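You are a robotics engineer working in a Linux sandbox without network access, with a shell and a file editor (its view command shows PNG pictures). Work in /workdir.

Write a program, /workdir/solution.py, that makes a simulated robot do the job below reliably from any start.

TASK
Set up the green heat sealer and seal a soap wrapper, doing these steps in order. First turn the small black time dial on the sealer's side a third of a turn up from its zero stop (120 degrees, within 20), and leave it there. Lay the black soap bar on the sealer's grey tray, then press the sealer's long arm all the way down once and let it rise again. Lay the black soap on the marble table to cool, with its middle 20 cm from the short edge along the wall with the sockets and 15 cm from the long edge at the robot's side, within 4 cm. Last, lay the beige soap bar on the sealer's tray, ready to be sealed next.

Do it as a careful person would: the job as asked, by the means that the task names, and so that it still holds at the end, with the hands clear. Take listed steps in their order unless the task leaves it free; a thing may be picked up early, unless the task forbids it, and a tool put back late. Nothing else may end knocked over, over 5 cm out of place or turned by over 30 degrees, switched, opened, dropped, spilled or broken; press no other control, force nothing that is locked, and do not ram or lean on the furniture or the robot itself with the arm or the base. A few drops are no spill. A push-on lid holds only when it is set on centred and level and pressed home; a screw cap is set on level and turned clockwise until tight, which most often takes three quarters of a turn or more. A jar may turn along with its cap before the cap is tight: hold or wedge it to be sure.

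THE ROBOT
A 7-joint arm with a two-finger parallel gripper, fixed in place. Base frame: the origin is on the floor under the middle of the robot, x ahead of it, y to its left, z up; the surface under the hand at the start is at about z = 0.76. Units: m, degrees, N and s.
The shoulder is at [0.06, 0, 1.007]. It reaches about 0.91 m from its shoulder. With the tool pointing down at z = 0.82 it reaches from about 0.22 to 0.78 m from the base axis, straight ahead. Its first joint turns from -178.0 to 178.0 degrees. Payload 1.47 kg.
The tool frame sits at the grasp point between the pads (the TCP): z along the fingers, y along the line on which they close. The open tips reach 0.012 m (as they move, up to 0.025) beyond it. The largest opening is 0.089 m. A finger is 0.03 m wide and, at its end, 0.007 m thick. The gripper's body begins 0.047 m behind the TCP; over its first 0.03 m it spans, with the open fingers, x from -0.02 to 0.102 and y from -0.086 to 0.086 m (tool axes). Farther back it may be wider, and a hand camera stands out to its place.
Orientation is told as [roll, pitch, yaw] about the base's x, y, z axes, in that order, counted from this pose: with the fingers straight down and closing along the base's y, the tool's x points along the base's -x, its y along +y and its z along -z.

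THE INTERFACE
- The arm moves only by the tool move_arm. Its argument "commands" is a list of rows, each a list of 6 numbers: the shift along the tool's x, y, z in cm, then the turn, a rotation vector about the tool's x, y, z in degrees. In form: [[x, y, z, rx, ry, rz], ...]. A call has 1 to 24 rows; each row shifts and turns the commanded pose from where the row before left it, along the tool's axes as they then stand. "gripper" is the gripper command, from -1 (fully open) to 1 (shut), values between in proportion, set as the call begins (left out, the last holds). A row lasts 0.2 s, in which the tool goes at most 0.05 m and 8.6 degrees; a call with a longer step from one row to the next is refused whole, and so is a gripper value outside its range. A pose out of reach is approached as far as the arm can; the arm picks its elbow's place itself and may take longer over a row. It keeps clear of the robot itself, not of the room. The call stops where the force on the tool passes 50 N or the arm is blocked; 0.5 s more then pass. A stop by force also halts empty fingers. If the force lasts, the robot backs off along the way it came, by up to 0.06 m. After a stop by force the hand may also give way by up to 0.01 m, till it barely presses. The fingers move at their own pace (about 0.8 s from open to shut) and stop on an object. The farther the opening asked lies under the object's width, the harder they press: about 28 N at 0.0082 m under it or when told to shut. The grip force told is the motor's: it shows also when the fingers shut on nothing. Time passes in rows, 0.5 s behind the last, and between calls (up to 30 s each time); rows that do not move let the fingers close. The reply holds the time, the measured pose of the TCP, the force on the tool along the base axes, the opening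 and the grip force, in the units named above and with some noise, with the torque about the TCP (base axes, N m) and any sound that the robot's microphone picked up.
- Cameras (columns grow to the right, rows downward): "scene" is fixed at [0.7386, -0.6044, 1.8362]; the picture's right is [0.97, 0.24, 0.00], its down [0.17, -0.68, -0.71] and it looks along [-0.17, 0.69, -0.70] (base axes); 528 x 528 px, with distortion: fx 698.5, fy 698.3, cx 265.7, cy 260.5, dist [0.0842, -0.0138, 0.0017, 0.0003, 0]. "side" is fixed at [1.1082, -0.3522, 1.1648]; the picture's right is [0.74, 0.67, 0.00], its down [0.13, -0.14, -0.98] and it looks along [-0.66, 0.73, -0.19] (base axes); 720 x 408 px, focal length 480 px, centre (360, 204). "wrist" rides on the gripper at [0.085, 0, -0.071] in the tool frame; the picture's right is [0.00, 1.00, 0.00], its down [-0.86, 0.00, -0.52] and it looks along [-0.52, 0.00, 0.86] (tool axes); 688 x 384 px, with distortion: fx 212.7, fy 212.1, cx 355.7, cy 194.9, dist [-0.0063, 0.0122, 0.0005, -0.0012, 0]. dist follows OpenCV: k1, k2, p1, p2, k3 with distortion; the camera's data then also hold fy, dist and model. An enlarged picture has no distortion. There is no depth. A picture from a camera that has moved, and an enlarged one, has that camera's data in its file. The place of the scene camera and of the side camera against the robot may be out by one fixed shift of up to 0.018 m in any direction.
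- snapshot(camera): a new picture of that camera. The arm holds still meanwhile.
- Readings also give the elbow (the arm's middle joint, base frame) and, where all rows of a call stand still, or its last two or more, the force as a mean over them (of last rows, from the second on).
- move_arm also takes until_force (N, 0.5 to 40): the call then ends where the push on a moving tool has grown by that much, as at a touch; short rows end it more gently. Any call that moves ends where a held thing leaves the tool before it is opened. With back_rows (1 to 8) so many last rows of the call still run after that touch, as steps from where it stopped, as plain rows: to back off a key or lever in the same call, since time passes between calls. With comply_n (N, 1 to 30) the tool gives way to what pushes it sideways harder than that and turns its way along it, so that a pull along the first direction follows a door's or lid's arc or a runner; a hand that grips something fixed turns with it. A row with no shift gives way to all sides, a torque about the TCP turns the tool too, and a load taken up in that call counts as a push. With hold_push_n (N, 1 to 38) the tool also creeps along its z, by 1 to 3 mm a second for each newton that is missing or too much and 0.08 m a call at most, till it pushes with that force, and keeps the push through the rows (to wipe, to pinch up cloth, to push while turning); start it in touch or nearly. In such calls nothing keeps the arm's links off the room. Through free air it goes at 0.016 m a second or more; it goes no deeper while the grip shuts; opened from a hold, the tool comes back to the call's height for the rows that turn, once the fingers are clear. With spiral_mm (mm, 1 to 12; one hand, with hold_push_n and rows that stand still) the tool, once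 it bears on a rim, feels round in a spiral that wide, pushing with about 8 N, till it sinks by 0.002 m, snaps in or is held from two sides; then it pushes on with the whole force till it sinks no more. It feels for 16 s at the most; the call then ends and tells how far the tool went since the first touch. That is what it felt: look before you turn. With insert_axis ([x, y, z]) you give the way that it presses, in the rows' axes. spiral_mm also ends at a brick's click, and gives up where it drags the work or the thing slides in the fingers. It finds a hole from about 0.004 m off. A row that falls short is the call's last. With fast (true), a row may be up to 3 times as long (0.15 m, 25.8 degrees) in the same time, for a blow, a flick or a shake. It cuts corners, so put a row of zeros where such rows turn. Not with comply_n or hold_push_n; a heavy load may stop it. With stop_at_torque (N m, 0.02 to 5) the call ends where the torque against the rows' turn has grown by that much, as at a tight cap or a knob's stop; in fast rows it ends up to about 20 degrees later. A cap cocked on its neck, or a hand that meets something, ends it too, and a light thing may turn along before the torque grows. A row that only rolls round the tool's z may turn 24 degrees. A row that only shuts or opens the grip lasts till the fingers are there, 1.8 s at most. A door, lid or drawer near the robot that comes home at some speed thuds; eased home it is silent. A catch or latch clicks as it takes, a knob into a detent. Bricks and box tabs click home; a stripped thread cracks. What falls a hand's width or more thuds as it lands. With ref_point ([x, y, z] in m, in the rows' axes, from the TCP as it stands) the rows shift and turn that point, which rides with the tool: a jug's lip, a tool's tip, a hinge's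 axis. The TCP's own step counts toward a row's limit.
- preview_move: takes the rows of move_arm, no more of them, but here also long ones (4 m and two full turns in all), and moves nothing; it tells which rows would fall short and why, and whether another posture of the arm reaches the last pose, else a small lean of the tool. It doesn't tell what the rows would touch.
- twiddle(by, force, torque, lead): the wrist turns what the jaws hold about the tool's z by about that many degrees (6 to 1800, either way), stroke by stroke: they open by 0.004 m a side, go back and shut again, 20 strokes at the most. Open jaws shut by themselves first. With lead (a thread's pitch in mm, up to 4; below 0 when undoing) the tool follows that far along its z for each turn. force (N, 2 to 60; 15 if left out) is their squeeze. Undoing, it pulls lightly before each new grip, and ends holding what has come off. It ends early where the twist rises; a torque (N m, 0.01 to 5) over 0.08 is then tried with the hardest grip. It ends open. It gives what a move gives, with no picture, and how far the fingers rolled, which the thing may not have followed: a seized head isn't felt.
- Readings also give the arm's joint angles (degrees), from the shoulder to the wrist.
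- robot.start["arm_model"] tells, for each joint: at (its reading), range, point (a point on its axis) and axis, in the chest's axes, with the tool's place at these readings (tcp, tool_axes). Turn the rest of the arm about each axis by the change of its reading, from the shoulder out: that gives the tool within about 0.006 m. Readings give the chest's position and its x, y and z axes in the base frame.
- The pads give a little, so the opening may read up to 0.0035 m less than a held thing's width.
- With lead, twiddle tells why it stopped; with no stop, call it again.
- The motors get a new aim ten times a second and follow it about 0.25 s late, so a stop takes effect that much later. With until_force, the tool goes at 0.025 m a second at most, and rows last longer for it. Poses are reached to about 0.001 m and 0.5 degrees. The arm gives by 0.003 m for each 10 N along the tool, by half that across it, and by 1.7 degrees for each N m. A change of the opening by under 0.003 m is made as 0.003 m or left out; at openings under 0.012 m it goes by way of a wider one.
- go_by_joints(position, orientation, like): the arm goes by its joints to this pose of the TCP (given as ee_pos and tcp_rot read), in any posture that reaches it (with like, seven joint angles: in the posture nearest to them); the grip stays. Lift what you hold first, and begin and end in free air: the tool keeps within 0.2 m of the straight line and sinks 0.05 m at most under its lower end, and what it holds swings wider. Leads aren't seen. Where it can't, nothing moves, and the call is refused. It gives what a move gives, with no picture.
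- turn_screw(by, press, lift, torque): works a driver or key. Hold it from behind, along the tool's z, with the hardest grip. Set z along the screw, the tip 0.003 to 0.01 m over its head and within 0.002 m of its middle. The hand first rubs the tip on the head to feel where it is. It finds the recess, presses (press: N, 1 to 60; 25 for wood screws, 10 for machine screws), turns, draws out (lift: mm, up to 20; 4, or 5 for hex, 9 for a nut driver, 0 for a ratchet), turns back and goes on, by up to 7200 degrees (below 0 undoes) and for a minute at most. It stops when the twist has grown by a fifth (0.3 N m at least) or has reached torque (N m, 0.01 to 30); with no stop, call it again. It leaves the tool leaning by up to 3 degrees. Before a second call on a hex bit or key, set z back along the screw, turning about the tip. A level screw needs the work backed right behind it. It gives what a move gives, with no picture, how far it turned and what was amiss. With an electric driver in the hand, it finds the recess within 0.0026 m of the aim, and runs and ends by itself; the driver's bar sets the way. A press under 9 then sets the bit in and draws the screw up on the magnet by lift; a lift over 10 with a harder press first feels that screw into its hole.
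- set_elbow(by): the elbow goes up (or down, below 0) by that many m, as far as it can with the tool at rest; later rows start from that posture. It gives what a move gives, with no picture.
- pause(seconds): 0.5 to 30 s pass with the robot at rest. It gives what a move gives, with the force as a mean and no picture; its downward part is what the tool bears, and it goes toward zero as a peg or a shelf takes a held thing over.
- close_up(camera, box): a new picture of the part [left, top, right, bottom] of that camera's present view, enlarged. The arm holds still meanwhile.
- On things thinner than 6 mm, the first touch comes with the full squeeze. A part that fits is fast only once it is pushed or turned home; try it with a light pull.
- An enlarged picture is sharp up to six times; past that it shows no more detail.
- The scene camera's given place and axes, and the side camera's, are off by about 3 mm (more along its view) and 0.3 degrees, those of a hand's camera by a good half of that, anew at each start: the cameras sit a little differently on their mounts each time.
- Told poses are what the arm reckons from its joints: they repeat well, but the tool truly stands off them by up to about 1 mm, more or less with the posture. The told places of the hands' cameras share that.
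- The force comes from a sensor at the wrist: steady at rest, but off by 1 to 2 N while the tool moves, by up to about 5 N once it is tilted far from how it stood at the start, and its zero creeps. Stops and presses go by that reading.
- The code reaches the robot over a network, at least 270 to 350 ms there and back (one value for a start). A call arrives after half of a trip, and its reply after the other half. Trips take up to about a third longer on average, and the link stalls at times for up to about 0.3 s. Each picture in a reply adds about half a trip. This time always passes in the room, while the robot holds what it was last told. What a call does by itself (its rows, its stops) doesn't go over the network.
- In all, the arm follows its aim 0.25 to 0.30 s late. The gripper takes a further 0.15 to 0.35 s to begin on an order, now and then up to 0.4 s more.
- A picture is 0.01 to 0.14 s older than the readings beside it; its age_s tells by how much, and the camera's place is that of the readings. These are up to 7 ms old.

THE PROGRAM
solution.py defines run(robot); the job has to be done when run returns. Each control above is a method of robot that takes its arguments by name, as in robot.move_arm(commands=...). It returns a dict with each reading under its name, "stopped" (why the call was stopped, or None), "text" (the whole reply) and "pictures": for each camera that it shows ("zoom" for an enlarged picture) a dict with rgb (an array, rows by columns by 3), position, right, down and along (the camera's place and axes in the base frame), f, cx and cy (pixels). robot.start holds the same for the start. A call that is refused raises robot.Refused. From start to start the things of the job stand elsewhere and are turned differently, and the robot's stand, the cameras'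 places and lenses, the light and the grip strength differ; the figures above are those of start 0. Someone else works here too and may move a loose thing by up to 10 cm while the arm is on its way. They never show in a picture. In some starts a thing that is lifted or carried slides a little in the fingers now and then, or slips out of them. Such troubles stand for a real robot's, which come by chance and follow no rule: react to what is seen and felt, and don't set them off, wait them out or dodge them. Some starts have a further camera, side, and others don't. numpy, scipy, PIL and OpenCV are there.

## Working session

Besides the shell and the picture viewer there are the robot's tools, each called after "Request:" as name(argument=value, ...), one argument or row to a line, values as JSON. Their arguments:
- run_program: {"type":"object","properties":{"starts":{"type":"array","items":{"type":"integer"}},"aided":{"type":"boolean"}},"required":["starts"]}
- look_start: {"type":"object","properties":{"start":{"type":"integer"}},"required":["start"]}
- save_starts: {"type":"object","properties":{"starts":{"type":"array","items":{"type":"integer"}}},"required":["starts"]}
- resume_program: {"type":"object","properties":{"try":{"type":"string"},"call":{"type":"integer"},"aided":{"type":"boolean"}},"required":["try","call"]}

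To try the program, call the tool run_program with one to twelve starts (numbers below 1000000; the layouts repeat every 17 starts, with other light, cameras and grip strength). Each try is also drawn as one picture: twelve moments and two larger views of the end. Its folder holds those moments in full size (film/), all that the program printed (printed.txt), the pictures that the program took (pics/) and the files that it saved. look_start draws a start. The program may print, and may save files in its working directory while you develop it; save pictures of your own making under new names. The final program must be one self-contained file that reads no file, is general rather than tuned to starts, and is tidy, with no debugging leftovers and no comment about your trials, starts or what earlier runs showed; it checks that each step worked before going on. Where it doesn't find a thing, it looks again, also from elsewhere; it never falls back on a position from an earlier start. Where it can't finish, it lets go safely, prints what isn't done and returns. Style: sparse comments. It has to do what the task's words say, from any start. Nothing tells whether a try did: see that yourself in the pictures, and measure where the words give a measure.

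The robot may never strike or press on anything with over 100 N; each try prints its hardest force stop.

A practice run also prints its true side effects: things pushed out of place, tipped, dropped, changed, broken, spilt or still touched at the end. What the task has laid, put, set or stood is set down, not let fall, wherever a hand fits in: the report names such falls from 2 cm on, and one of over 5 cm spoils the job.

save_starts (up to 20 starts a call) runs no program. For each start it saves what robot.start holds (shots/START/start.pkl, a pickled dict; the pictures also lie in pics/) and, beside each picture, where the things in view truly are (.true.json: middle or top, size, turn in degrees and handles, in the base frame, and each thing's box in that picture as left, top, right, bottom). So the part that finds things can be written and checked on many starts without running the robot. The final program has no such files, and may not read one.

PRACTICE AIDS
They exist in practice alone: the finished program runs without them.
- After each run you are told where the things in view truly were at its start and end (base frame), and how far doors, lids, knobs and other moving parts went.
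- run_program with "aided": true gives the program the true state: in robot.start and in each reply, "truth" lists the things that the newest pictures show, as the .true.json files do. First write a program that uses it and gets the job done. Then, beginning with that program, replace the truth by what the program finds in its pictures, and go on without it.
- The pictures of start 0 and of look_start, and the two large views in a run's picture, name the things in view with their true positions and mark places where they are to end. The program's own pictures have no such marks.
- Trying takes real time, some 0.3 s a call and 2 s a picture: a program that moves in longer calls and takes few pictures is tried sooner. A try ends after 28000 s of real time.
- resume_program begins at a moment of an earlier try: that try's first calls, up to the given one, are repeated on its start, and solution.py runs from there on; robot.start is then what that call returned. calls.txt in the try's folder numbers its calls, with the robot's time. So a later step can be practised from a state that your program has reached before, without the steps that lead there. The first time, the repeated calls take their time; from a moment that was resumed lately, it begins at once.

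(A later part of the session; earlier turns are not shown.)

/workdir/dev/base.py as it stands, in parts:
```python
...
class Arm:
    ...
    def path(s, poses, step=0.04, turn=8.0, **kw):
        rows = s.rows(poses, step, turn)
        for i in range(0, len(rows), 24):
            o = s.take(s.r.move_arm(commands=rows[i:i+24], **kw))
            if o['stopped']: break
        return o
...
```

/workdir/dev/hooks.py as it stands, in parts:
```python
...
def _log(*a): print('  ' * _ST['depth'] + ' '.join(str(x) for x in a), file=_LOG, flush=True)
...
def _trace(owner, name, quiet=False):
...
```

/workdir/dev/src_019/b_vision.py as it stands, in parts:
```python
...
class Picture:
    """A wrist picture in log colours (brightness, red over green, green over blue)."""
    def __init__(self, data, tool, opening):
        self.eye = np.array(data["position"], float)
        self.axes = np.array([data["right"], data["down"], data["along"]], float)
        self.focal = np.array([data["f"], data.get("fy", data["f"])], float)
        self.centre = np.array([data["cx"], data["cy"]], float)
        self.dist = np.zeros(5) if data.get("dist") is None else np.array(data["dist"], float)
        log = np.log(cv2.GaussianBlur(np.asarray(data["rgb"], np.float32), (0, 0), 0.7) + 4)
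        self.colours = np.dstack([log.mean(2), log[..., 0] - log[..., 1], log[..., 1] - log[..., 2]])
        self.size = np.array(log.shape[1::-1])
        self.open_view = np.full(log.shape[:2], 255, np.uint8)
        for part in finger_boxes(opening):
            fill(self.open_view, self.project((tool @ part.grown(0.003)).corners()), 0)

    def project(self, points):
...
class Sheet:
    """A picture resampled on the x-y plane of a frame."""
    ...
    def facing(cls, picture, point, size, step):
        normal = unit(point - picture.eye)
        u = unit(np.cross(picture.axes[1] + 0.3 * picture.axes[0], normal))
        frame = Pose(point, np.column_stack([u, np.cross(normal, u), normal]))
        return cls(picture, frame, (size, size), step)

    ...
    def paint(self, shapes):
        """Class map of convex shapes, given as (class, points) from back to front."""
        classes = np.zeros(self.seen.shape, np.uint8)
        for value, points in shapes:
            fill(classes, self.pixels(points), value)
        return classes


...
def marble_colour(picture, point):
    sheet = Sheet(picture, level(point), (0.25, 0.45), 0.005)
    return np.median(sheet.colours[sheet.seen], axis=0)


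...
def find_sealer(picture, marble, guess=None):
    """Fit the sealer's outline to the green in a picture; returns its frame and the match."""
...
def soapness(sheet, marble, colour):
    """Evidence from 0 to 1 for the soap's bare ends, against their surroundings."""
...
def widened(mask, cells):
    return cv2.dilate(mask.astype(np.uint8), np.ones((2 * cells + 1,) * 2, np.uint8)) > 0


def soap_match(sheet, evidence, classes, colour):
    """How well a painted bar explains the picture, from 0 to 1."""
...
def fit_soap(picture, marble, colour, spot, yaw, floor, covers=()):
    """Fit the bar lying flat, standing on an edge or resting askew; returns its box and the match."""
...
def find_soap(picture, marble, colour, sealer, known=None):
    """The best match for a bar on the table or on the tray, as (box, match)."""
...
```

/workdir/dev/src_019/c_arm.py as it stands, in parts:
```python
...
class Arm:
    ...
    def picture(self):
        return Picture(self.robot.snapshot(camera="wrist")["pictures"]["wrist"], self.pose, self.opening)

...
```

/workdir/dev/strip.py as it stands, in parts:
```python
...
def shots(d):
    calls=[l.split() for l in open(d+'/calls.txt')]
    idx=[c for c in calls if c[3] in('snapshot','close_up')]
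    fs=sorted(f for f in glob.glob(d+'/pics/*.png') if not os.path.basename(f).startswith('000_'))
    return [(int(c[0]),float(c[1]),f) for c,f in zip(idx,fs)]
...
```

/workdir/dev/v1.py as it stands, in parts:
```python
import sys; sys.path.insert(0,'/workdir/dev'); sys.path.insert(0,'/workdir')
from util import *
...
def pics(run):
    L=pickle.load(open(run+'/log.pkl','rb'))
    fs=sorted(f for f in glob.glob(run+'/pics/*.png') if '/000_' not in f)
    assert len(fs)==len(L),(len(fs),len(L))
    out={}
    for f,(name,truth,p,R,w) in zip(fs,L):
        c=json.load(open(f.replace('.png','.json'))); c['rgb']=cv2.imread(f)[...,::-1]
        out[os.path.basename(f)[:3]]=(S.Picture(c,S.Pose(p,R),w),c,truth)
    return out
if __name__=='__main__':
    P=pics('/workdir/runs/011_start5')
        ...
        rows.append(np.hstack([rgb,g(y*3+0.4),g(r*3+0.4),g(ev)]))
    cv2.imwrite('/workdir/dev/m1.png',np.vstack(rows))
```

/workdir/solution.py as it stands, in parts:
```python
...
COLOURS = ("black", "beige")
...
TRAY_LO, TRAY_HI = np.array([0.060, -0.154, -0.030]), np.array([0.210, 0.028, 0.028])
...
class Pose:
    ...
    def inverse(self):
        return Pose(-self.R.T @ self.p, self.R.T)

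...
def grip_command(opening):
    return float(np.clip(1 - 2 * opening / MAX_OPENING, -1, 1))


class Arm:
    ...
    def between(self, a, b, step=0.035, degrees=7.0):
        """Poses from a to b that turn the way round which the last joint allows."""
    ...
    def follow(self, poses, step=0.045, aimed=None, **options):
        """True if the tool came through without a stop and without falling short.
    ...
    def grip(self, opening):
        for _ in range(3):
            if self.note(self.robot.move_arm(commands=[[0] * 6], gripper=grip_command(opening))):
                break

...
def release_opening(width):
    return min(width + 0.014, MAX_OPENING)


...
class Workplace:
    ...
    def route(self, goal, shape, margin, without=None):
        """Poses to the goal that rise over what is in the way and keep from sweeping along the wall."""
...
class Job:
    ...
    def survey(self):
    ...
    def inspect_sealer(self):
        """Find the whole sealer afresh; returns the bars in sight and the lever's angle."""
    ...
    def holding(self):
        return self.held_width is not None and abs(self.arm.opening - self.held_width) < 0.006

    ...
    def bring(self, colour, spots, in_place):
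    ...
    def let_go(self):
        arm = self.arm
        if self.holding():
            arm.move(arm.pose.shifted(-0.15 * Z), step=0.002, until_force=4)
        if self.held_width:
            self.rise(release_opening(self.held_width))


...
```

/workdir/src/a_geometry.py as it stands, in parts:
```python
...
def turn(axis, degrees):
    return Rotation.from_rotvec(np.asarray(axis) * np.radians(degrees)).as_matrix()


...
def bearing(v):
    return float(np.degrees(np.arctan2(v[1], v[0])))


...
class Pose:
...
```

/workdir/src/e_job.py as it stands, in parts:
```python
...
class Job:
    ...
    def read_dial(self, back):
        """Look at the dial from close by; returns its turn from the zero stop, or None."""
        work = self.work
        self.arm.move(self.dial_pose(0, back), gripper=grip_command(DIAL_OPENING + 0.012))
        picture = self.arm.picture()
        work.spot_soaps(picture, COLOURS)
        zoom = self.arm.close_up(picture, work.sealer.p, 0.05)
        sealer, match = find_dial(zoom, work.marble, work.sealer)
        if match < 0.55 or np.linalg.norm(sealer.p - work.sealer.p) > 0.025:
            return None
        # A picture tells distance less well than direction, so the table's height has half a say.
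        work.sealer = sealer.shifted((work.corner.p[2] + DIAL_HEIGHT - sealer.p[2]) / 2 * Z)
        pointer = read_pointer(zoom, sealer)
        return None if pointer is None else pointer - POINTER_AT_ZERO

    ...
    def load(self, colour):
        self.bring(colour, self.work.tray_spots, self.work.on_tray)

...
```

```bash
cd /workdir && cp -r src dev/src_024 && cat > dev/w1.py <<'EOF'
import sys; sys.path.insert(0,'/workdir/dev')
from v1 import *
np.set_printoptions(precision=3,suppress=True,linewidth=200)
CAM=np.array([[0,1,0],[-0.857,0,-0.515],[-0.515,0,0.857]])
def clean_pics(run,opening=0.089):
    calls=[l.split() for l in open(run+'/calls.txt')]
    idx=[int(c[0]) for c in calls if c[3] in('snapshot','close_up')]
    fs=sorted(f for f in glob.glob(run+'/pics/*.png') if not os.path.basename(f).startswith('000_'))
    out={}
    for k,f in zip(idx,fs):
        if 'zoom' in f: continue
        c=json.load(open(f.replace('.png','.json'))); c['rgb']=cv2.imread(f)[...,::-1]
        A=np.array([c['right'],c['down'],c['along']]); R=A.T@CAM; u,_,v=np.linalg.svd(R); R=u@v
        tool=S.Pose(np.array(c['position'])-R@[0.085,0,-0.071],R)
        out[k]=(S.Picture(c,tool,opening),c,tool)
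    return out
def d(b):
    if b is None: return None
    return (b.p, np.round(np.abs(b.R[2]),2), round(S.bearing(b.R[:,0])))
if __name__=='__main__':
    P=clean_pics('/workdir/runs/024_start5322'); first=P[min(P)][0]
    marble=S.marble_colour(first,[0.42,0.03,0.76]); sealer,_=S.find_sealer(first,marble); print(sealer.p)
    rows=[]; spot=np.array([0.629,0.245,0.788])
    for k in (79,81,83,85,87,89,91,95):
        pic,c,tool=P[k]; s,m=S.find_soap(pic,marble,'black',sealer); s2,m2=S.fit_soap(pic,marble,'black',spot,53,0.76)
        print(k,tool.p,d(s),round(m,2),'| seeded',d(s2),round(m2,2))
        sh=S.Sheet.facing(pic,spot,0.17,0.001); px=pic.project(sh.points).astype(np.float32)
        rgb=cv2.remap(np.ascontiguousarray(c['rgb'][...,::-1]),px,None,cv2.INTER_LINEAR)
        g=lambda a:cv2.cvtColor(np.clip(a*255,0,255).astype(np.uint8),cv2.COLOR_GRAY2BGR)
        T=S.Pose(spot,S.turn(S.Z,53)@S.turn(S.X,90))
        slabs=[(kind,T(p)) for kind,p in S.SOAP_SLABS]; cl=sh.paint(sorted(slabs,key=lambda s:-np.linalg.norm(s[1].mean(0)-sh.eye)))
        ev=S.soapness(sh,marble,'black'); print('   true-pose match',round(S.soap_match(sh,ev,cl,'black'),2))
        rows.append(np.vstack([rgb,g(ev),g(cl/3)]))
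    cv2.imwrite('/workdir/dev/m1.png',np.hstack(rows))
EOF
python dev/w1.py
```

```text
[0.615 0.296 0.79 ]
79 [0.565 0.239 0.954] (array([0.619, 0.252, 0.81 ]), array([0.43, 0.34, 0.84]), 67) 0.59 | seeded (array([0.618, 0.253, 0.81 ]), array([0.46, 0.24, 0.85]), 66) 0.59
   true-pose match 0.45
81 [0.615 0.253 0.951] (array([0.623, 0.252, 0.8  ]), array([0.29, 0.03, 0.96]), 65) 0.55 | seeded (array([0.622, 0.251, 0.796]), array([0.27, 0.19, 0.94]), 61) 0.61
   true-pose match 0.46
83 [0.622 0.248 0.919] (array([0.624, 0.242, 0.772]), array([0., 0., 1.]), 57) 0.61 | seeded (array([0.624, 0.241, 0.772]), array([0., 0., 1.]), 56) 0.62
   true-pose match 0.41
85 [0.619 0.24  0.932] (array([0.624, 0.242, 0.772]), array([0., 0., 1.]), 57) 0.55 | seeded (array([0.626, 0.253, 0.812]), array([0.43, 0.05, 0.9 ]), 59) 0.57
   true-pose match 0.39
87 [0.463 0.069 1.179] (array([0.627, 0.254, 0.772]), array([0., 0., 1.]), 57) 0.41 | seeded (array([0.628, 0.251, 0.772]), array([0., 0., 1.]), 50) 0.44
   true-pose match 0.37
89 [0.597 0.175 1.148] (array([0.626, 0.249, 0.772]), array([0., 0., 1.]), 55) 0.49 | seeded (array([0.625, 0.249, 0.772]), array([0., 0., 1.]), 53) 0.49
   true-pose match 0.33
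91 [0.618 0.166 1.058] (array([0.63 , 0.257, 0.772]), array([0., 0., 1.]), 49) 0.48 | seeded (array([0.63 , 0.258, 0.772]), array([0., 0., 1.]), 50) 0.47
   true-pose match 0.38
95 [ 0.496 -0.171  1.1  ] (array([0.625, 0.24 , 0.79 ]), array([0.03, 0.69, 0.72]), 54) 0.49 | seeded (array([0.626, 0.243, 0.788]), array([0.  , 0.69, 0.72]), 54) 0.47
   true-pose match 0.45
```

View /workdir/dev/m1.png

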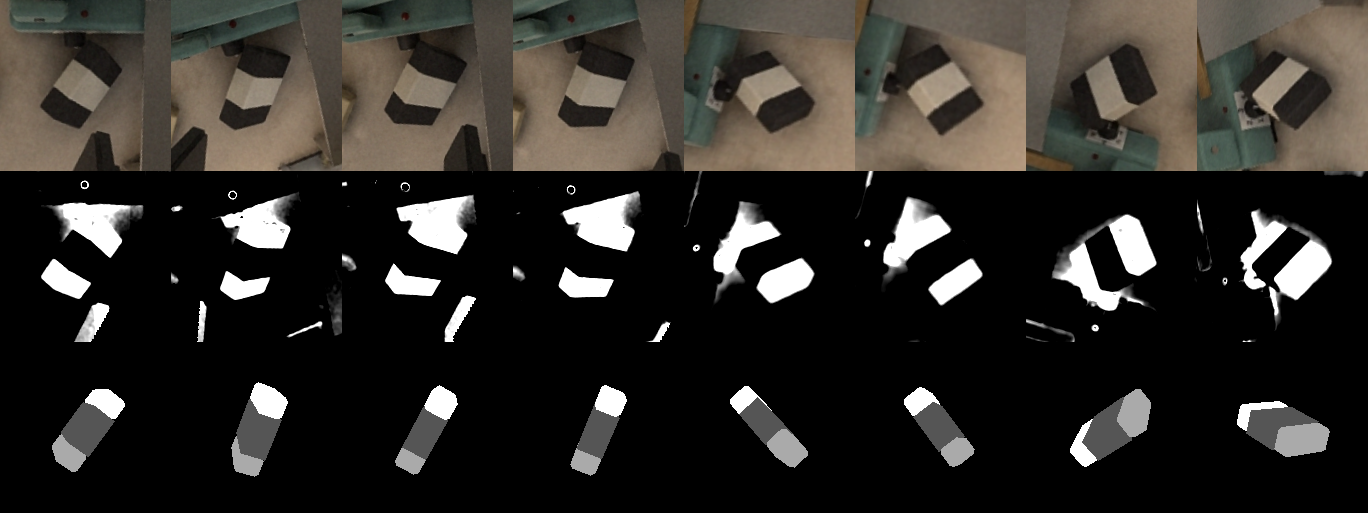

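```bash
cd /workdir && cat > dev/w2.py <<'EOF'
import sys; sys.path.insert(0,'/workdir/dev')
from w1 import *
P=clean_pics('/workdir/runs/024_start5322'); first=P[min(P)][0]
marble=S.marble_colour(first,[0.42,0.03,0.76]); print(marble)
rows=[]; spot=np.array([0.629,0.245,0.788])
for k in (79,81,83,87,89,91,95):
    pic,c,tool=P[k]
    sh=S.Sheet.facing(pic,spot,0.17,0.001); px=pic.project(sh.points).astype(np.float32)
    rgb=cv2.remap(np.ascontiguousarray(c['rgb'][...,::-1]),px,None,cv2.INTER_LINEAR)
    g=lambda a:cv2.cvtColor(np.clip(a*255,0,255).astype(np.uint8),cv2.COLOR_GRAY2BGR)
    l,r,y=np.moveaxis(sh.colours-marble,-1,0)
    best=max((S.turn(S.X,a) for a in (45,-45)),key=lambda R:S.soap_match(sh,S.soapness(sh,marble,'black'),sh.paint(sorted([(kind,S.Pose(spot,S.turn(S.Z,53)@R)(p)) for kind,p in S.SOAP_SLABS],key=lambda s:-np.linalg.norm(s[1].mean(0)-sh.eye))),'black'))
    T=S.Pose(spot,S.turn(S.Z,53)@best)
    cl=sh.paint(sorted([(kind,T(p)) for kind,p in S.SOAP_SLABS],key=lambda s:-np.linalg.norm(s[1].mean(0)-sh.eye)))
    ev=S.soapness(sh,marble,'black'); inner=~S.widened(cl<2,2); sha=(ev>0.7)&~S.widened(cl>0,3)
    pc=lambda m:[np.round(np.percentile(a[m],[10,50,90]),2) for a in (l,r,y)]
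    print(k,round(best[2,1],1),'match',round(S.soap_match(sh,ev,cl,'black'),2),'bar',*pc(inner),'shadow',*pc(sha))
    rows.append(np.vstack([np.clip(rgb*1.8,0,255).astype(np.uint8),g((l+2)/1.5),g(r*3+0.6),g(y*3+0.6),g(cl/3)]))
cv2.imwrite('/workdir/dev/m1.png',np.hstack(rows))
EOF
python dev/w2.py
```

```text
[4.94  0.148 0.179]
79 0.7 match 0.56 bar [-1.73 -1.55 -1.47] [-0.07 -0.03  0.  ] [-0.13 -0.08 -0.03] shadow [-1.83 -1.36 -1.12] [-0.08 -0.03  0.01] [-0.08 -0.03  0.02]
81 0.7 match 0.61 bar [-1.88 -1.5  -1.35] [-0.09 -0.05 -0.01] [-0.11 -0.07 -0.01] shadow [-1.75 -1.24 -1.09] [-0.08 -0.02  0.03] [-0.09 -0.02  0.05]
83 0.7 match 0.64 bar [-1.86 -1.55 -1.43] [-0.07 -0.03  0.01] [-0.11 -0.06 -0.  ] shadow [-1.7  -1.27 -1.16] [-0.06 -0.01  0.03] [-0.05 -0.    0.05]
87 -0.7 match 0.45 bar [-1.49 -1.33 -0.71] [-0.06 -0.03  0.02] [-0.11 -0.07 -0.02] shadow [-1.94 -1.48 -1.06] [-0.1  -0.01  0.05] [-0.14 -0.05  0.05]
89 0.7 match 0.47 bar [-1.53 -1.35 -1.23] [-0.05 -0.02  0.01] [-0.11 -0.07 -0.02] shadow [-1.73 -1.28 -1.06] [-0.08 -0.02  0.03] [-0.08 -0.04  0.02]
91 0.7 match 0.49 bar [-1.7  -1.52 -1.33] [-0.07 -0.03  0.01] [-0.13 -0.09 -0.03] shadow [-1.99 -1.4  -1.05] [-0.1  -0.05  0.01] [-0.06 -0.02  0.07]
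95 0.7 match 0.47 bar [-1.48 -1.37 -1.22] [-0.08 -0.05 -0.01] [-0.13 -0.1  -0.05] shadow [-1.88 -1.27 -0.97] [-0.09 -0.04  0.04] [-0.1  -0.02  0.09]
```

View /workdir/dev/m1.png

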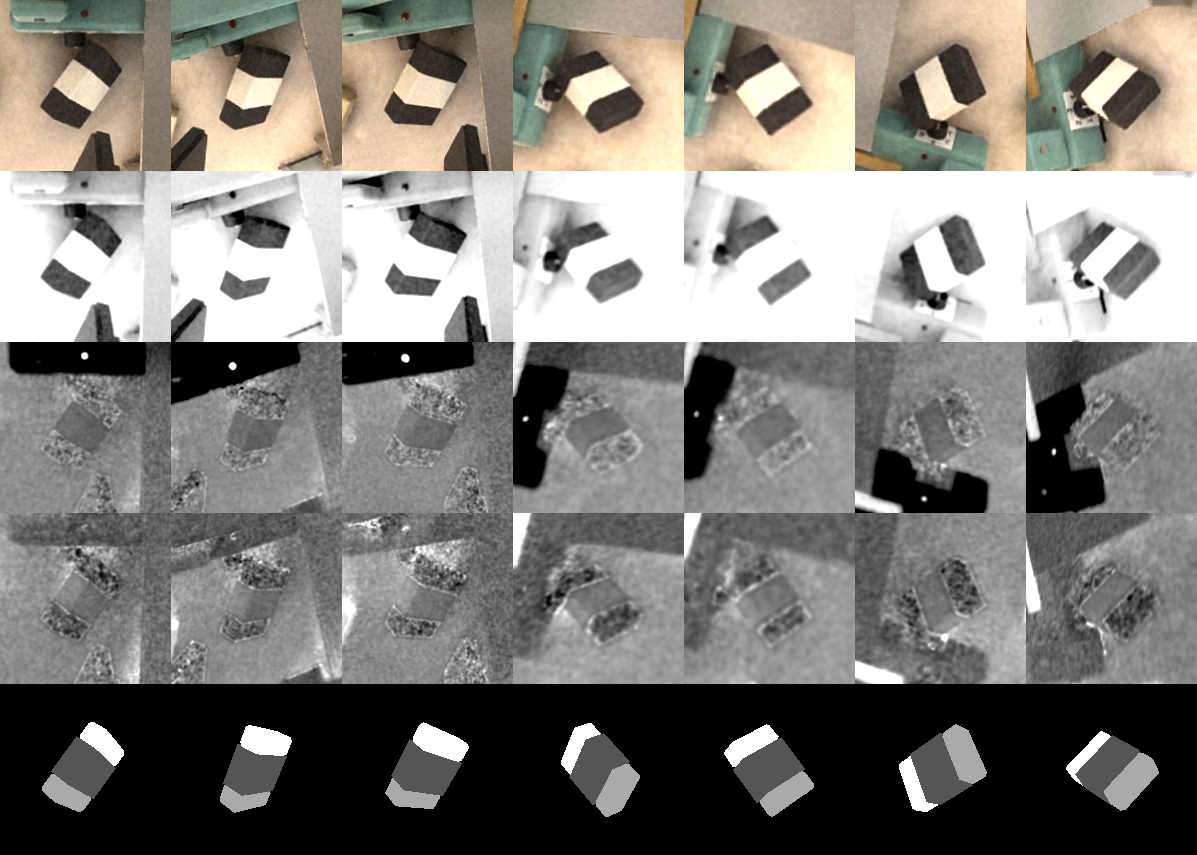

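```bash
cd /workdir && python - <<'EOF'
import pickle,glob
L=pickle.load(open(sorted(glob.glob('/workdir/runs/01*_start*/log.pkl'))[-1],'rb'))
print([t for t in L[0][1] if t['name']=='soap bar'][:1] if L[0][1] else None)
it=pickle.load(open('/workdir/dev/items.pkl','rb')); print([t for t in it[0][2] if t['name'] in('soap bar','sealer time dial')])
EOF
cat build.sh; cat dev/brief.py
cat > dev/drops.py <<'EOF'
_rng = np.random.default_rng()
_carry0 = Job.carry
_trace(Workplace, 'way_out', True)
_d0 = _d
def _d(v): return str(v) if isinstance(v, np.ndarray) and v.shape == (3,) else _d0(v) + (' skew %d' % v.skew if isinstance(v, Grasp) else '')
def _carry(self, colour, goal, shape):
    if not _ST.pop('armed', False) or not self.holding():
        return _carry0(self, colour, goal, shape)
    arm, work = self.arm, self.work
    poses = work.route(goal, shape, 0.018, colour)
    fine = [arm.pose] + [q for a, b in zip([arm.pose] + poses, poses) for q in arm.between(a, b, 0.007, 2)]
    local = np.array([work.sealer.inverse()(p.p) for p in fine])
    out = np.maximum(TRAY_LO[:2] - local[:, :2], local[:, :2] - TRAY_HI[:2]).max(1)
    near = np.nonzero((out > -0.015) & (out < 0.06))[0]
    k = int(_rng.choice(near)) if len(near) and _rng.random() < 0.85 else int(_rng.integers(1, len(fine)))
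    arm.follow(fine[:k:4] + [fine[k]])
    if self.holding():
        arm.follow(fine[k:k + 13:4], gripper=grip_command(release_opening(self.held_width)))
        _log('DROP', colour, local[k])
        arm.grip(0.0)
    return self.holding()
Job.carry = _carry
def _run(robot):
    job = Job(robot); job.survey(); job.inspect_sealer()
    colour = COLOURS[int(_rng.random() < 0.3)]
    try:
        for k in range(_CYCLES):
            for step in (lambda: job.load(colour), lambda: job.bring(colour, job.work.cooling_spots, job.work.cooling)):
                _ST['armed'] = True
                step()
                _log('RECOVERED')
    except Unfinished as e:
        job.let_go(); _log('FAILED', e); print('FAILED', k, e)
_CYCLES = 4
EOF
./build.sh dev/hooks.py dev/drops.py && python -c "import ast;ast.parse(open('/workdir/solution.py').read())"
```

```text
[{'name': 'soap bar', 'centre': [0.396, 0.109, 0.772], 'size': [0.08, 0.055, 0.024], 'yaw': 159.0, 'tilt': 0, 'foot_top_z': [0.76, 0.784]}]
[{'name': 'sealer time dial', 'centre': [0.67, 0.242, 0.79], 'handles': [[0.67, 0.24, 0.79]], 'moves': 'turns', 'axis': [0.0, 1.0, 0.0], 'pivot': [0.67, 0.25, 0.79], 'now': 0.0, 'shut_open': [0.0, 240.0]}, {'name': 'soap bar', 'centre': [0.549, 0.014, 0.772], 'size': [0.08, 0.055, 0.024], 'yaw': 1.0, 'tilt': 0, 'foot_top_z': [0.76, 0.784]}, {'name': 'soap bar', 'centre': [0.552, 0.193, 0.772], 'size': [0.08, 0.055, 0.024], 'yaw': 72.0, 'tilt': 0, 'foot_top_z': [0.76, 0.784]}]
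#!/bin/sh
cd /workdir && python - "$@" <<'PY'
import glob, sys
parts = [open(f).read().strip('\n') for f in sorted(glob.glob('src/*.py')) + sys.argv[1:]]
open('solution.py', 'w').write('\n\n\n'.join(parts) + '\n')
PY
python -m py_compile solution.py && wc -l solution.py
"""Short account of runs: steps, stops, lost holds."""
import sys,glob,re
for d in sorted(glob.glob('/workdir/runs/%s_start*'%sys.argv[1]),key=lambda s:int(s.split('start')[-1])):
    try: L=open(d+'/dev.log').read().split('\n')
    except Exception: continue
    out=[]
    for l in L:
        s=l.strip()
        if s.startswith('< read_dial') : v=s.split()[-1]; out.append('d%d'%float(v))
        elif s.startswith('> turn_dial'): out.append('T')
        elif s.startswith('> pick'): out.append('pick-'+s.split()[2][:2])
        elif s.startswith('< pick'): out.append('ok')
        elif s.startswith('< lay'): out.append('laid' if s.endswith('True') else 'LOST')
        elif s.startswith('< lower'): out.append('low%.0f'%(1000*float(s.split()[-1])))
        elif s.startswith('> put_aside'): out.append('ASIDE-'+s.split()[2][:2])
        elif s.startswith('> locate'): out.append('loc-'+s.split()[2][:2])
        elif s.startswith('> touch_handle'): out.append('seal')
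        elif s.startswith('> inspect_sealer'): out.append('i')
        elif ' go_by' in s: out.append('J')
        elif s.startswith('Traceback'): out.append('TRACEBACK')
        if s.startswith('#') and ('stopped' in s or 'short' in s) and 'as much as was asked' not in s: out.append('[%s %s]'%(s.split()[0],s.split(']')[-1].strip()[:70]))
        elif s.startswith('#') and 'thud' in s: out.append('thud'+s.split()[0])
    print(d.split('/')[-1],' '.join(out))
1368 solution.py
```

Request:
run_program(
  starts=[0,1,2,3,4,5,6,7,8,9],
  aided=true,
)

```text
start 0: the program ran to its end; ended at 168 s after 96 calls; force stops 0; side effects: soap bar was dropped, not set down; soap bar was let fall 7 cm into its place; picture: runs/025_start0/film.png
truly, at the start (base frame, m): sealer time dial middle [0.62, 0.292, 0.79], turned to 0.0 degrees (shut 0.0, open 240.0); soap bar middle [0.475, 0.087, 0.772], turned 175.0 degrees; sealer tray top [0.755, 0.271, 0.818], turned 0.0 degrees; sealer arm middle [0.743, 0.34, 0.912], turned to 22.0 degrees (shut 22.0, open 0.0); marble table top [0.8, -0.515, 0.76], turned -90.0 degrees; soap bar middle [0.466, 0.238, 0.772], turned 113.0 degrees; heat sealer plug middle [0.515, 0.458, 0.93], turned 0.0 degrees
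truly, at the end (base frame, m): sealer time dial middle [0.62, 0.292, 0.79], turned to 0.0 degrees (shut 0.0, open 240.0); soap bar middle [0.653, 0.241, 0.772], turned -97.0 degrees; sealer tray top [0.755, 0.271, 0.818], turned 0.0 degrees; sealer arm middle [0.743, 0.34, 0.912], turned to 22.0 degrees (shut 22.0, open 0.0); soap bar middle [0.491, 0.174, 0.772], turned 105.0 degrees; zip pouch middle [0.715, 0.075, 0.776], turned -86.0 degrees; heat sealer cord middle [0.523, 0.422, 0.804]; heat sealer plug middle [0.515, 0.458, 0.93], turned 0.0 degrees; heat sealer middle [0.725, 0.262, 0.81], turned 0.0 degrees; zip pouch middle [0.6, -0.08, 0.776], turned -8.0 degrees; parcel scale tare button middle [0.864, 0.005, 0.779], slid to -0.0 (shut 0.0, open 0.002)
truly, parts that move: sealer time dial turns from 0 (shut) to 240 (open) degrees: 0 at the start, 0 to 0 on the way, 0 at the end; sealer arm turns from 22 (shut) to 0 (open) degrees: 22 at the start, 22 to 22 on the way, 22 at the end; parcel scale tare button slides from 0 (shut) to 2 (open) mm: -0 at the start, -0 to -0 on the way, -0 at the end; printer lid turns from 0 (shut) to 100 (open) degrees: -0 at the start, -0 to -0 on the way, -0 at the end
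FAILED 0 the black soap can't be taken up

start 1: the program ran to its end; ended at 140 s after 83 calls; force stops 0; side effects: none; picture: runs/025_start1/film.png
truly, at the start (base frame, m): sealer time dial middle [0.62, 0.293, 0.79], turned to 0.0 degrees (shut 0.0, open 240.0); soap bar middle [0.554, 0.074, 0.772], turned -6.0 degrees; sealer tray top [0.755, 0.271, 0.818], turned 0.0 degrees; sealer arm middle [0.743, 0.34, 0.912], turned to 22.0 degrees (shut 22.0, open 0.0); marble table top [0.8, -0.515, 0.76], turned -90.0 degrees; soap bar middle [0.495, 0.24, 0.772], turned -35.0 degrees; heat sealer plug middle [0.515, 0.458, 0.93], turned 0.0 degrees
truly, at the end (base frame, m): sealer time dial middle [0.62, 0.293, 0.79], turned to 0.0 degrees (shut 0.0, open 240.0); soap bar middle [0.608, 0.215, 0.8], turned 169.0 degrees; sealer tray top [0.755, 0.271, 0.818], turned 0.0 degrees; sealer arm middle [0.743, 0.34, 0.912], turned to 22.0 degrees (shut 22.0, open 0.0); soap bar middle [0.486, 0.174, 0.772], turned -45.0 degrees; zip pouch middle [0.715, 0.075, 0.776], turned -86.0 degrees; heat sealer cord middle [0.523, 0.422, 0.804]; heat sealer plug middle [0.515, 0.458, 0.93], turned 0.0 degrees; heat sealer middle [0.725, 0.262, 0.81], turned 0.0 degrees; zip pouch middle [0.6, -0.08, 0.776], turned -8.0 degrees
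truly, parts that move: sealer time dial turns from 0 (shut) to 240 (open) degrees: 0 at the start, 0 to 0 on the way, 0 at the end; sealer arm turns from 22 (shut) to 0 (open) degrees: 22 at the start, 22 to 22 on the way, 22 at the end; parcel scale tare button slides from 0 (shut) to 2 (open) mm: -0 at the start, -0 to -0 on the way, -0 at the end; printer power key slides from 0 (shut) to 2 (open) mm: -0 at the start, -0 to -0 on the way, -0 at the end; printer lid turns from 0 (shut) to 100 (open) degrees: -0 at the start, -0 to -0 on the way, -0 at the end
FAILED 0 the black soap can't be taken up

start 2: the program ran to its end; ended at 179 s after 93 calls; force stops 0; side effects: none; picture: runs/025_start2/film.png
truly, at the start (base frame, m): sealer time dial middle [0.62, 0.292, 0.79], turned to 0.0 degrees (shut 0.0, open 240.0); soap bar middle [0.317, -0.046, 0.772], turned -158.0 degrees; sealer tray top [0.755, 0.271, 0.818], turned 0.0 degrees; sealer arm middle [0.743, 0.34, 0.912], turned to 22.0 degrees (shut 22.0, open 0.0); marble table top [0.8, -0.515, 0.76], turned -90.0 degrees; soap bar middle [0.426, 0.38, 0.772], turned -138.0 degrees
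truly, at the end (base frame, m): sealer time dial middle [0.62, 0.292, 0.79], turned to 0.0 degrees (shut 0.0, open 240.0); soap bar middle [0.317, -0.046, 0.772], turned -158.0 degrees; sealer tray top [0.755, 0.271, 0.818], turned 0.0 degrees; sealer arm middle [0.743, 0.34, 0.912], turned to 22.0 degrees (shut 22.0, open 0.0); soap bar middle [0.635, 0.245, 0.787], turned -106.0 degrees
truly, parts that move: sealer time dial turns from 0 (shut) to 240 (open) degrees: 0 at the start, 0 to 0 on the way, 0 at the end; sealer arm turns from 22 (shut) to 0 (open) degrees: 22 at the start, 22 to 22 on the way, 22 at the end; parcel scale tare button slides from 0 (shut) to 2 (open) mm: -0 at the start, -0 to -0 on the way, -0 at the end
FAILED 1 the beige soap can't be taken up

start 3: the program ran to its end; ended at 242 s after 134 calls; force stops 0; side effects: soap bar was dropped, not set down; soap bar was let fall 6 cm into its place; picture: runs/025_start3/film.png
truly, at the start (base frame, m): sealer time dial middle [0.62, 0.293, 0.79], turned to 0.0 degrees (shut 0.0, open 240.0); soap bar middle [0.387, -0.116, 0.772], turned 103.0 degrees; sealer tray top [0.755, 0.271, 0.818], turned 0.0 degrees; sealer arm middle [0.743, 0.34, 0.912], turned to 22.0 degrees (shut 22.0, open 0.0); soap bar middle [0.468, 0.353, 0.772], turned 113.0 degrees; zip pouch middle [0.6, -0.08, 0.776], turned -8.0 degrees
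truly, at the end (base frame, m): sealer time dial middle [0.62, 0.293, 0.79], turned to 0.0 degrees (shut 0.0, open 240.0); soap bar middle [0.625, 0.201, 0.8], turned -39.0 degrees; sealer tray top [0.755, 0.271, 0.818], turned 0.0 degrees; sealer arm middle [0.743, 0.34, 0.912], turned to 22.0 degrees (shut 22.0, open 0.0); soap bar middle [0.468, 0.353, 0.772], turned 113.0 degrees; zip pouch middle [0.6, -0.08, 0.776], turned -8.0 degrees; zip pouch middle [0.595, -0.3, 0.776], turned 6.0 degrees; zip pouch middle [0.716, 0.074, 0.767]
truly, parts that move: sealer time dial turns from 0 (shut) to 240 (open) degrees: 0 at the start, 0 to 0 on the way, 0 at the end; sealer arm turns from 22 (shut) to 0 (open) degrees: 22 at the start, 22 to 22 on the way, 22 at the end; parcel scale tare button slides from 0 (shut) to 2 (open) mm: -0 at the start, -0 to -0 on the way, -0 at the end; printer lid turns from 0 (shut) to 100 (open) degrees: -0 at the start, -0 to -0 on the way, -0 at the end
FAILED 1 the black soap can't be found

start 4: the program ran to its end; ended at 337 s after 177 calls; force stops 0; side effects: none; picture: runs/025_start4/film.png
truly, at the start (base frame, m): sealer time dial middle [0.62, 0.292, 0.79], turned to 0.0 degrees (shut 0.0, open 240.0); soap bar middle [0.411, 0.121, 0.772], turned 109.0 degrees; sealer tray top [0.755, 0.271, 0.818], turned 0.0 degrees; sealer arm middle [0.743, 0.34, 0.912], turned to 22.0 degrees (shut 22.0, open 0.0); marble table top [0.8, -0.515, 0.76], turned -90.0 degrees; soap bar middle [0.327, 0.107, 0.772], turned -87.0 degrees
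truly, at the end (base frame, m): sealer time dial middle [0.62, 0.292, 0.79], turned to 0.0 degrees (shut 0.0, open 240.0); soap bar middle [0.637, 0.227, 0.787], turned 82.0 degrees; sealer tray top [0.755, 0.271, 0.818], turned 0.0 degrees; sealer arm middle [0.743, 0.34, 0.912], turned to 22.0 degrees (shut 22.0, open 0.0); soap bar middle [0.327, 0.107, 0.772], turned -87.0 degrees; zip pouch middle [0.6, -0.08, 0.776], turned -8.0 degrees; zip pouch middle [0.595, -0.3, 0.776], turned 6.0 degrees; zip pouch middle [0.715, 0.075, 0.776], turned -86.0 degrees
truly, parts that move: sealer time dial turns from 0 (shut) to 240 (open) degrees: 0 at the start, 0 to 0 on the way, 0 at the end; sealer arm turns from 22 (shut) to 0 (open) degrees: 22 at the start, 22 to 22 on the way, 22 at the end; parcel scale tare button slides from 0 (shut) to 2 (open) mm: -0 at the start, -0 to -0 on the way, -0 at the end; printer power key slides from 0 (shut) to 2 (open) mm: -0 at the start, -0 to -0 on the way, -0 at the end; printer lid turns from 0 (shut) to 100 (open) degrees: -0 at the start, -0 to -0 on the way, -0 at the end
FAILED 2 the black soap can't be found

start 5: the program ran to its end; ended at 102 s after 56 calls; force stops 0; side effects: soap bar was dropped, not set down; soap bar was let fall 7 cm into its place; picture: runs/025_start5/film.png
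truly, at the start (base frame, m): sealer time dial middle [0.62, 0.292, 0.79], turned to 0.0 degrees (shut 0.0, open 240.0); soap bar middle [0.385, -0.092, 0.772], turned 1.0 degrees; sealer tray top [0.755, 0.271, 0.818], turned 0.0 degrees; sealer arm middle [0.743, 0.34, 0.912], turned to 22.0 degrees (shut 22.0, open 0.0); marble table top [0.8, -0.515, 0.76], turned -90.0 degrees; soap bar middle [0.48, 0.018, 0.772], turned -177.0 degrees
truly, at the end (base frame, m): sealer time dial middle [0.62, 0.292, 0.79], turned to 0.1 degrees (shut 0.0, open 240.0); soap bar middle [0.624, 0.241, 0.772], turned 165.0 degrees; sealer tray top [0.755, 0.271, 0.818], turned 0.0 degrees; sealer arm middle [0.743, 0.34, 0.912], turned to 22.0 degrees (shut 22.0, open 0.0); soap bar middle [0.48, 0.018, 0.772], turned -177.0 degrees; heat sealer plug middle [0.515, 0.458, 0.93], turned 0.0 degrees; heat sealer cord middle [0.523, 0.422, 0.804]; heat sealer middle [0.725, 0.262, 0.81], turned 0.0 degrees; zip pouch middle [0.715, 0.075, 0.776], turned -86.0 degrees; zip pouch middle [0.6, -0.08, 0.776], turned -8.0 degrees; parcel scale tare button middle [0.864, 0.005, 0.779], slid to -0.0 (shut 0.0, open 0.002)
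truly, parts that move: sealer time dial turns from 0 (shut) to 240 (open) degrees: 0 at the start, 0 to 0.1 on the way, 0.1 at the end; sealer arm turns from 22 (shut) to 0 (open) degrees: 22 at the start, 22 to 22 on the way, 22 at the end; parcel scale tare button slides from 0 (shut) to 2 (open) mm: -0 at the start, -0 to -0 on the way, -0 at the end; printer lid turns from 0 (shut) to 100 (open) degrees: -0 at the start, -0 to -0 on the way, -0 at the end
FAILED 0 the black soap can't be taken up

start 6: the program ran to its end; ended at 228 s after 120 calls; force stops 0; side effects: soap bar was dropped, not set down; soap bar was let fall 7 cm into its place; picture: runs/025_start6/film.png
truly, at the start (base frame, m): sealer time dial middle [0.62, 0.292, 0.79], turned to 0.0 degrees (shut 0.0, open 240.0); soap bar middle [0.388, 0.21, 0.772], turned -88.0 degrees; sealer tray top [0.755, 0.271, 0.818], turned 0.0 degrees; sealer arm middle [0.743, 0.34, 0.912], turned to 22.0 degrees (shut 22.0, open 0.0); marble table top [0.8, -0.515, 0.76], turned -90.0 degrees; soap bar middle [0.488, -0.014, 0.772], turned -85.0 degrees
truly, at the end (base frame, m): sealer time dial middle [0.62, 0.292, 0.79], turned to 0.0 degrees (shut 0.0, open 240.0); soap bar middle [0.627, 0.23, 0.772], turned -103.0 degrees; sealer tray top [0.755, 0.271, 0.818], turned 0.0 degrees; sealer arm middle [0.743, 0.34, 0.912], turned to 22.0 degrees (shut 22.0, open 0.0); soap bar middle [0.488, -0.014, 0.772], turned -85.0 degrees; zip pouch middle [0.6, -0.08, 0.776], turned -8.0 degrees; zip pouch middle [0.595, -0.3, 0.776], turned 6.0 degrees; night cream jar middle [0.772, -0.328, 0.795], turned -70.0 degrees
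truly, parts that move: sealer time dial turns from 0 (shut) to 240 (open) degrees: 0 at the start, 0 to 0 on the way, 0 at the end; sealer arm turns from 22 (shut) to 0 (open) degrees: 22 at the start, 22 to 22 on the way, 22 at the end; parcel scale tare button slides from 0 (shut) to 2 (open) mm: -0 at the start, -0 to -0 on the way, -0 at the end; printer power key slides from 0 (shut) to 2 (open) mm: -0 at the start, -0 to -0 on the way, -0 at the end; printer lid turns from 0 (shut) to 100 (open) degrees: -0 at the start, -0 to -0 on the way, -0 at the end
FAILED 1 the black soap can't be found

start 7: the program ran to its end; ended at 218 s after 109 calls; force stops 0; side effects: soap bar was dropped, not set down; soap bar was let fall 7 cm into its place; picture: runs/025_start7/film.png
truly, at the start (base frame, m): sealer time dial middle [0.67, 0.242, 0.79], turned to 0.0 degrees (shut 0.0, open 240.0); soap bar middle [0.416, 0.084, 0.772], turned 137.0 degrees; sealer tray top [0.805, 0.221, 0.818], turned 0.0 degrees; sealer arm middle [0.793, 0.29, 0.912], turned to 22.0 degrees (shut 22.0, open 0.0); marble table top [0.85, -0.565, 0.76], turned -90.0 degrees; soap bar middle [0.54, 0.178, 0.772], turned -129.0 degrees
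truly, at the end (base frame, m): sealer time dial middle [0.67, 0.242, 0.79], turned to 0.0 degrees (shut 0.0, open 240.0); soap bar middle [0.682, 0.17, 0.787], turned -95.0 degrees; sealer tray top [0.805, 0.221, 0.818], turned 0.0 degrees; sealer arm middle [0.793, 0.29, 0.912], turned to 22.0 degrees (shut 22.0, open 0.0); soap bar middle [0.541, 0.177, 0.772], turned -129.0 degrees; zip pouch middle [0.65, -0.13, 0.776], turned -8.0 degrees; zip pouch middle [0.645, -0.35, 0.776], turned 6.0 degrees; zip pouch middle [0.765, 0.025, 0.776], turned -86.0 degrees
truly, parts that move: sealer time dial turns from 0 (shut) to 240 (open) degrees: 0 at the start, 0 to 0 on the way, 0 at the end; sealer arm turns from 22 (shut) to 0 (open) degrees: 22 at the start, 22 to 22 on the way, 22 at the end; printer lid turns from 0 (shut) to 100 (open) degrees: -0 at the start, -0 to -0 on the way, -0 at the end; parcel scale tare button slides from 0 (shut) to 2 (open) mm: -0 at the start, -0 to -0 on the way, -0 at the end
FAILED 1 the black soap can't be found

start 8: the program ran to its end; ended at 65 s after 31 calls; force stops 0; side effects: none; picture: runs/025_start8/film.png
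truly, at the start (base frame, m): sealer time dial middle [0.67, 0.242, 0.79], turned to 0.0 degrees (shut 0.0, open 240.0); soap bar middle [0.396, 0.109, 0.772], turned 159.0 degrees; sealer tray top [0.805, 0.221, 0.818], turned 0.0 degrees; sealer arm middle [0.793, 0.29, 0.912], turned to 22.0 degrees (shut 22.0, open 0.0); marble table top [0.85, -0.565, 0.76], turned -90.0 degrees; soap bar middle [0.459, -0.089, 0.772], turned -83.0 degrees
truly, at the end (base frame, m): sealer time dial middle [0.67, 0.242, 0.79], turned to 0.0 degrees (shut 0.0, open 240.0); soap bar middle [0.716, 0.193, 0.787], turned 93.0 degrees; sealer tray top [0.805, 0.221, 0.818], turned 0.0 degrees; sealer arm middle [0.793, 0.29, 0.912], turned to 22.0 degrees (shut 22.0, open 0.0); soap bar middle [0.459, -0.089, 0.772], turned -83.0 degrees; zip pouch middle [0.65, -0.13, 0.776], turned -8.0 degrees; zip pouch middle [0.645, -0.35, 0.776], turned 6.0 degrees; jar lid middle [0.822, -0.378, 0.824], turned -70.0 degrees; zip pouch middle [0.765, 0.025, 0.776], turned -86.0 degrees
truly, parts that move: sealer time dial turns from 0 (shut) to 240 (open) degrees: 0 at the start, 0 to 0 on the way, 0 at the end; sealer arm turns from 22 (shut) to 0 (open) degrees: 22 at the start, 22 to 22 on the way, 22 at the end; parcel scale tare button slides from 0 (shut) to 2 (open) mm: -0 at the start, -0 to -0 on the way, -0 at the end; printer power key slides from 0 (shut) to 2 (open) mm: -0 at the start, -0 to -0 on the way, -0 at the end
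FAILED 0 the black soap can't be found

start 9: the program ran to its end; ended at 69 s after 31 calls; force stops 0; side effects: soap bar was dropped, not set down; soap bar was let fall 6 cm into its place; picture: runs/025_start9/film.png
truly, at the start (base frame, m): sealer time dial middle [0.62, 0.292, 0.79], turned to 0.0 degrees (shut 0.0, open 240.0); soap bar middle [0.453, 0.036, 0.772], turned 156.0 degrees; sealer tray top [0.755, 0.271, 0.818], turned 0.0 degrees; sealer arm middle [0.743, 0.34, 0.912], turned to 22.0 degrees (shut 22.0, open 0.0); marble table top [0.8, -0.515, 0.76], turned -90.0 degrees; soap bar middle [0.33, 0.132, 0.772], turned 62.0 degrees; heat sealer plug middle [0.515, 0.458, 0.93], turned 0.0 degrees
truly, at the end (base frame, m): sealer time dial middle [0.62, 0.292, 0.79], turned to 0.0 degrees (shut 0.0, open 240.0); soap bar middle [0.603, 0.166, 0.772], turned 109.0 degrees; sealer tray top [0.755, 0.271, 0.818], turned 0.0 degrees; sealer arm middle [0.743, 0.34, 0.912], turned to 22.0 degrees (shut 22.0, open 0.0); soap bar middle [0.33, 0.132, 0.772], turned 62.0 degrees; zip pouch middle [0.6, -0.08, 0.776], turned -8.0 degrees; zip pouch middle [0.595, -0.3, 0.776], turned 6.0 degrees; zip pouch middle [0.715, 0.075, 0.776], turned -86.0 degrees
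truly, parts that move: sealer time dial turns from 0 (shut) to 240 (open) degrees: 0 at the start, 0 to 0 on the way, 0 at the end; sealer arm turns from 22 (shut) to 0 (open) degrees: 22 at the start, 22 to 22 on the way, 22 at the end; parcel scale tare button slides from 0 (shut) to 2 (open) mm: -0 at the start, -0 to -0 on the way, -0 at the end; printer power key slides from 0 (shut) to 2 (open) mm: -0 at the start, -0 to -0 on the way, -0 at the end
FAILED 0 the black soap can't be found
```

```bash
cd /workdir && cat > dev/w3.py <<'EOF'
import sys; sys.path.insert(0,'/workdir/dev')
from v1 import *
import re
np.set_printoptions(precision=3,suppress=True,linewidth=200)
for i in range(10):
    L=open(f'/workdir/runs/025_start{i}/dev.log').read().split('\n'); out=[]; pend=False
    for l in L:
        s=l.strip()
        if s.startswith('DROP'): out.append('\n   '+s); pend=s.split()[1]
        elif pend and 'snapshot' in s:
            tr=[t for t in eval(s.split('snapshot')[1]) if t[0]=='soap bar']; out.append(str([t[1:] for t in tr])); pend=False
        elif s.startswith(('RECOVERED','FAILED')): out.append(s[:4])
    print(i,' '.join(out))
P=pics('/workdir/runs/025_start1'); print([t for t in P[max(P)][2] if t['name']=='soap bar'])
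P=pics('/workdir/runs/025_start4'); print([t for t in P[max(P)][2] if t['name']=='soap bar'])
rows=[]
for i,spot,col in ((1,(0.608,0.215,0.8),'black'),(2,(0.635,0.245,0.787),'beige'),(3,(0.625,0.201,0.8),'black'),(4,(0.637,0.227,0.787),'black'),(6,(0.627,0.23,0.772),'black'),(8,(0.716,0.193,0.787),'black'),(9,(0.603,0.166,0.772),'black')):
    P=pics(f'/workdir/runs/025_start{i}'); ks=sorted(P); marble=S.marble_colour(P[ks[0]][0],[0.42,0.03,0.76]); row=[]
    for k in [ks[j] for j in ((-6,-5,-4,-3) if i>2 else (-4,-3,-2,-1))]:
        pic,c,_=P[k]; sh=S.Sheet.facing(pic,np.array(spot),0.17,0.001); px=pic.project(sh.points).astype(np.float32)
        rgb=cv2.remap(np.ascontiguousarray(c['rgb'][...,::-1]),px,None,cv2.INTER_LINEAR)
        g=lambda a:cv2.cvtColor(np.clip(a*255,0,255).astype(np.uint8),cv2.COLOR_GRAY2BGR)
        row+= [np.clip(rgb*1.3,0,255).astype(np.uint8),g(S.soapness(sh,marble,col))]
    rows.append(np.hstack(row))
cv2.imwrite('/workdir/dev/m1.png',np.vstack(rows))
EOF
python dev/w3.py
```

```text
0 
   DROP black [ 0.0083 -0.1401  0.0712] [([0.628, 0.17, 0.772], -165.0, 0), ([0.466, 0.238, 0.772], 113.0, 0)] RECO 
   DROP black [ 0.0093 -0.064   0.076 ] [([0.653, 0.241, 0.772], -97.0, 0), ([0.466, 0.238, 0.772], 113.0, 0)] FAIL
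1 
   DROP black [ 0.0562 -0.1189  0.0795] [([0.689, 0.19, 0.83], 20.0, 0), ([0.495, 0.24, 0.772], -35.0, 0)] RECO 
   DROP black [ 0.0415 -0.0604  0.0864] [([0.608, 0.215, 0.8], 169.0, 90), ([0.495, 0.24, 0.772], -35.0, 0)] FAIL
2 
   DROP beige [ 0.0561 -0.0833  0.0801] [([0.317, -0.046, 0.772], -158.0, 0), ([0.686, 0.222, 0.83], -149.0, 0)] RECO 
   DROP beige [ 0.0743 -0.0665  0.0854] [([0.317, -0.046, 0.772], -158.0, 0), ([0.695, 0.234, 0.83], -133.0, 0)] RECO 
   DROP beige [ 0.0541 -0.0654  0.0812] [([0.317, -0.046, 0.772], -158.0, 0), ([0.635, 0.245, 0.787], -106.0, 90)] FAIL
3 
   DROP black [ 0.0008 -0.1942  0.0714] [([0.609, 0.14, 0.773], 34.0, 2), ([0.468, 0.353, 0.772], 113.0, 0)] RECO 
   DROP black [-0.0136 -0.0609  0.1114] [([0.592, 0.238, 0.772], 69.0, 0), ([0.468, 0.353, 0.772], 113.0, 0)] RECO 
   DROP black [ 0.0749 -0.0663  0.0842] [([0.695, 0.229, 0.83], 43.0, 0), ([0.468, 0.353, 0.772], 113.0, 0)] RECO 
   DROP black [ 0.0379 -0.0614  0.0912] [([0.625, 0.201, 0.8], -39.0, 90), ([0.468, 0.353, 0.772], 113.0, 0)] FAIL
4 
   DROP black [-0.122  -0.1543  0.0498] [([0.498, 0.151, 0.772], 86.0, 0), ([0.327, 0.107, 0.772], -87.0, 0)] RECO 
   DROP black [-0.0938 -0.0614  0.0588] [([0.529, 0.242, 0.772], 78.0, 0), ([0.327, 0.107, 0.772], -87.0, 0)] RECO 
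   DROP black [ 0.0681 -0.0659  0.0833] [([0.699, 0.232, 0.83], 36.0, 0), ([0.327, 0.107, 0.772], -87.0, 0)] RECO 
   DROP black [-0.1412 -0.0581  0.0515] [([0.477, 0.245, 0.772], 95.0, 0), ([0.327, 0.107, 0.772], -87.0, 0)] RECO 
   DROP black [ 0.0617 -0.0659  0.0821] [([0.637, 0.227, 0.787], 82.0, 90), ([0.327, 0.107, 0.772], -87.0, 0)] FAIL
5 
   DROP black [ 0.0358 -0.148   0.0773] [([0.645, 0.175, 0.772], 75.0, 0), ([0.48, 0.018, 0.772], -177.0, 0)] RECO 
   DROP black [ 0.0119 -0.0621  0.0697] [([0.624, 0.241, 0.772], 165.0, 0), ([0.48, 0.018, 0.772], -177.0, 0)] FAIL
6 
   DROP black [ 0.0712 -0.0716  0.0831] [([0.695, 0.228, 0.83], -141.0, 0), ([0.488, -0.014, 0.772], -85.0, 0)] RECO 
   DROP black [ 0.0191 -0.065   0.077 ] [([0.624, 0.235, 0.772], -115.0, 0), ([0.488, -0.014, 0.772], -85.0, 0)] RECO 
   DROP black [ 0.0334 -0.0646  0.0777] [([0.627, 0.23, 0.772], -103.0, 180), ([0.488, -0.014, 0.772], -85.0, 0)] FAIL
7 
   DROP black [ 0.0631 -0.0755  0.0847] [([0.736, 0.179, 0.83], 59.0, 0), ([0.54, 0.178, 0.772], -129.0, 0)] RECO 
   DROP black [-0.1869 -0.0519  0.0483] [([0.465, 0.189, 0.772], 61.0, 0), ([0.541, 0.177, 0.772], -129.0, 0)] RECO 
   DROP black [ 0.0087 -0.0953  0.092 ] [([0.682, 0.17, 0.787], -95.0, 90), ([0.541, 0.177, 0.772], -129.0, 0)] FAIL
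8 
   DROP black [-0.0099 -0.0894  0.0737] [([0.716, 0.193, 0.787], 93.0, 90), ([0.459, -0.089, 0.772], -83.0, 0)] FAIL
9 
   DROP black [ 0.0257 -0.1388  0.0769] [([0.603, 0.166, 0.772], 109.0, 180), ([0.33, 0.132, 0.772], 62.0, 0)] FAIL
[{'name': 'soap bar', 'centre': [0.608, 0.215, 0.8], 'size': [0.08, 0.055, 0.024], 'yaw': 169.0, 'tilt': 90, 'foot_top_z': [0.76, 0.84]}, {'name': 'soap bar', 'centre': [0.486, 0.174, 0.772], 'size': [0.08, 0.055, 0.024], 'yaw': -45.0, 'tilt': 0, 'foot_top_z': [0.76, 0.784]}]
[{'name': 'soap bar', 'centre': [0.637, 0.227, 0.787], 'size': [0.08, 0.055, 0.024], 'yaw': 82.0, 'tilt': 90, 'foot_top_z': [0.76, 0.815]}, {'name': 'soap bar', 'centre': [0.327, 0.107, 0.772], 'size': [0.08, 0.055, 0.024], 'yaw': -87.0, 'tilt': 0, 'foot_top_z': [0.76, 0.784]}]
```

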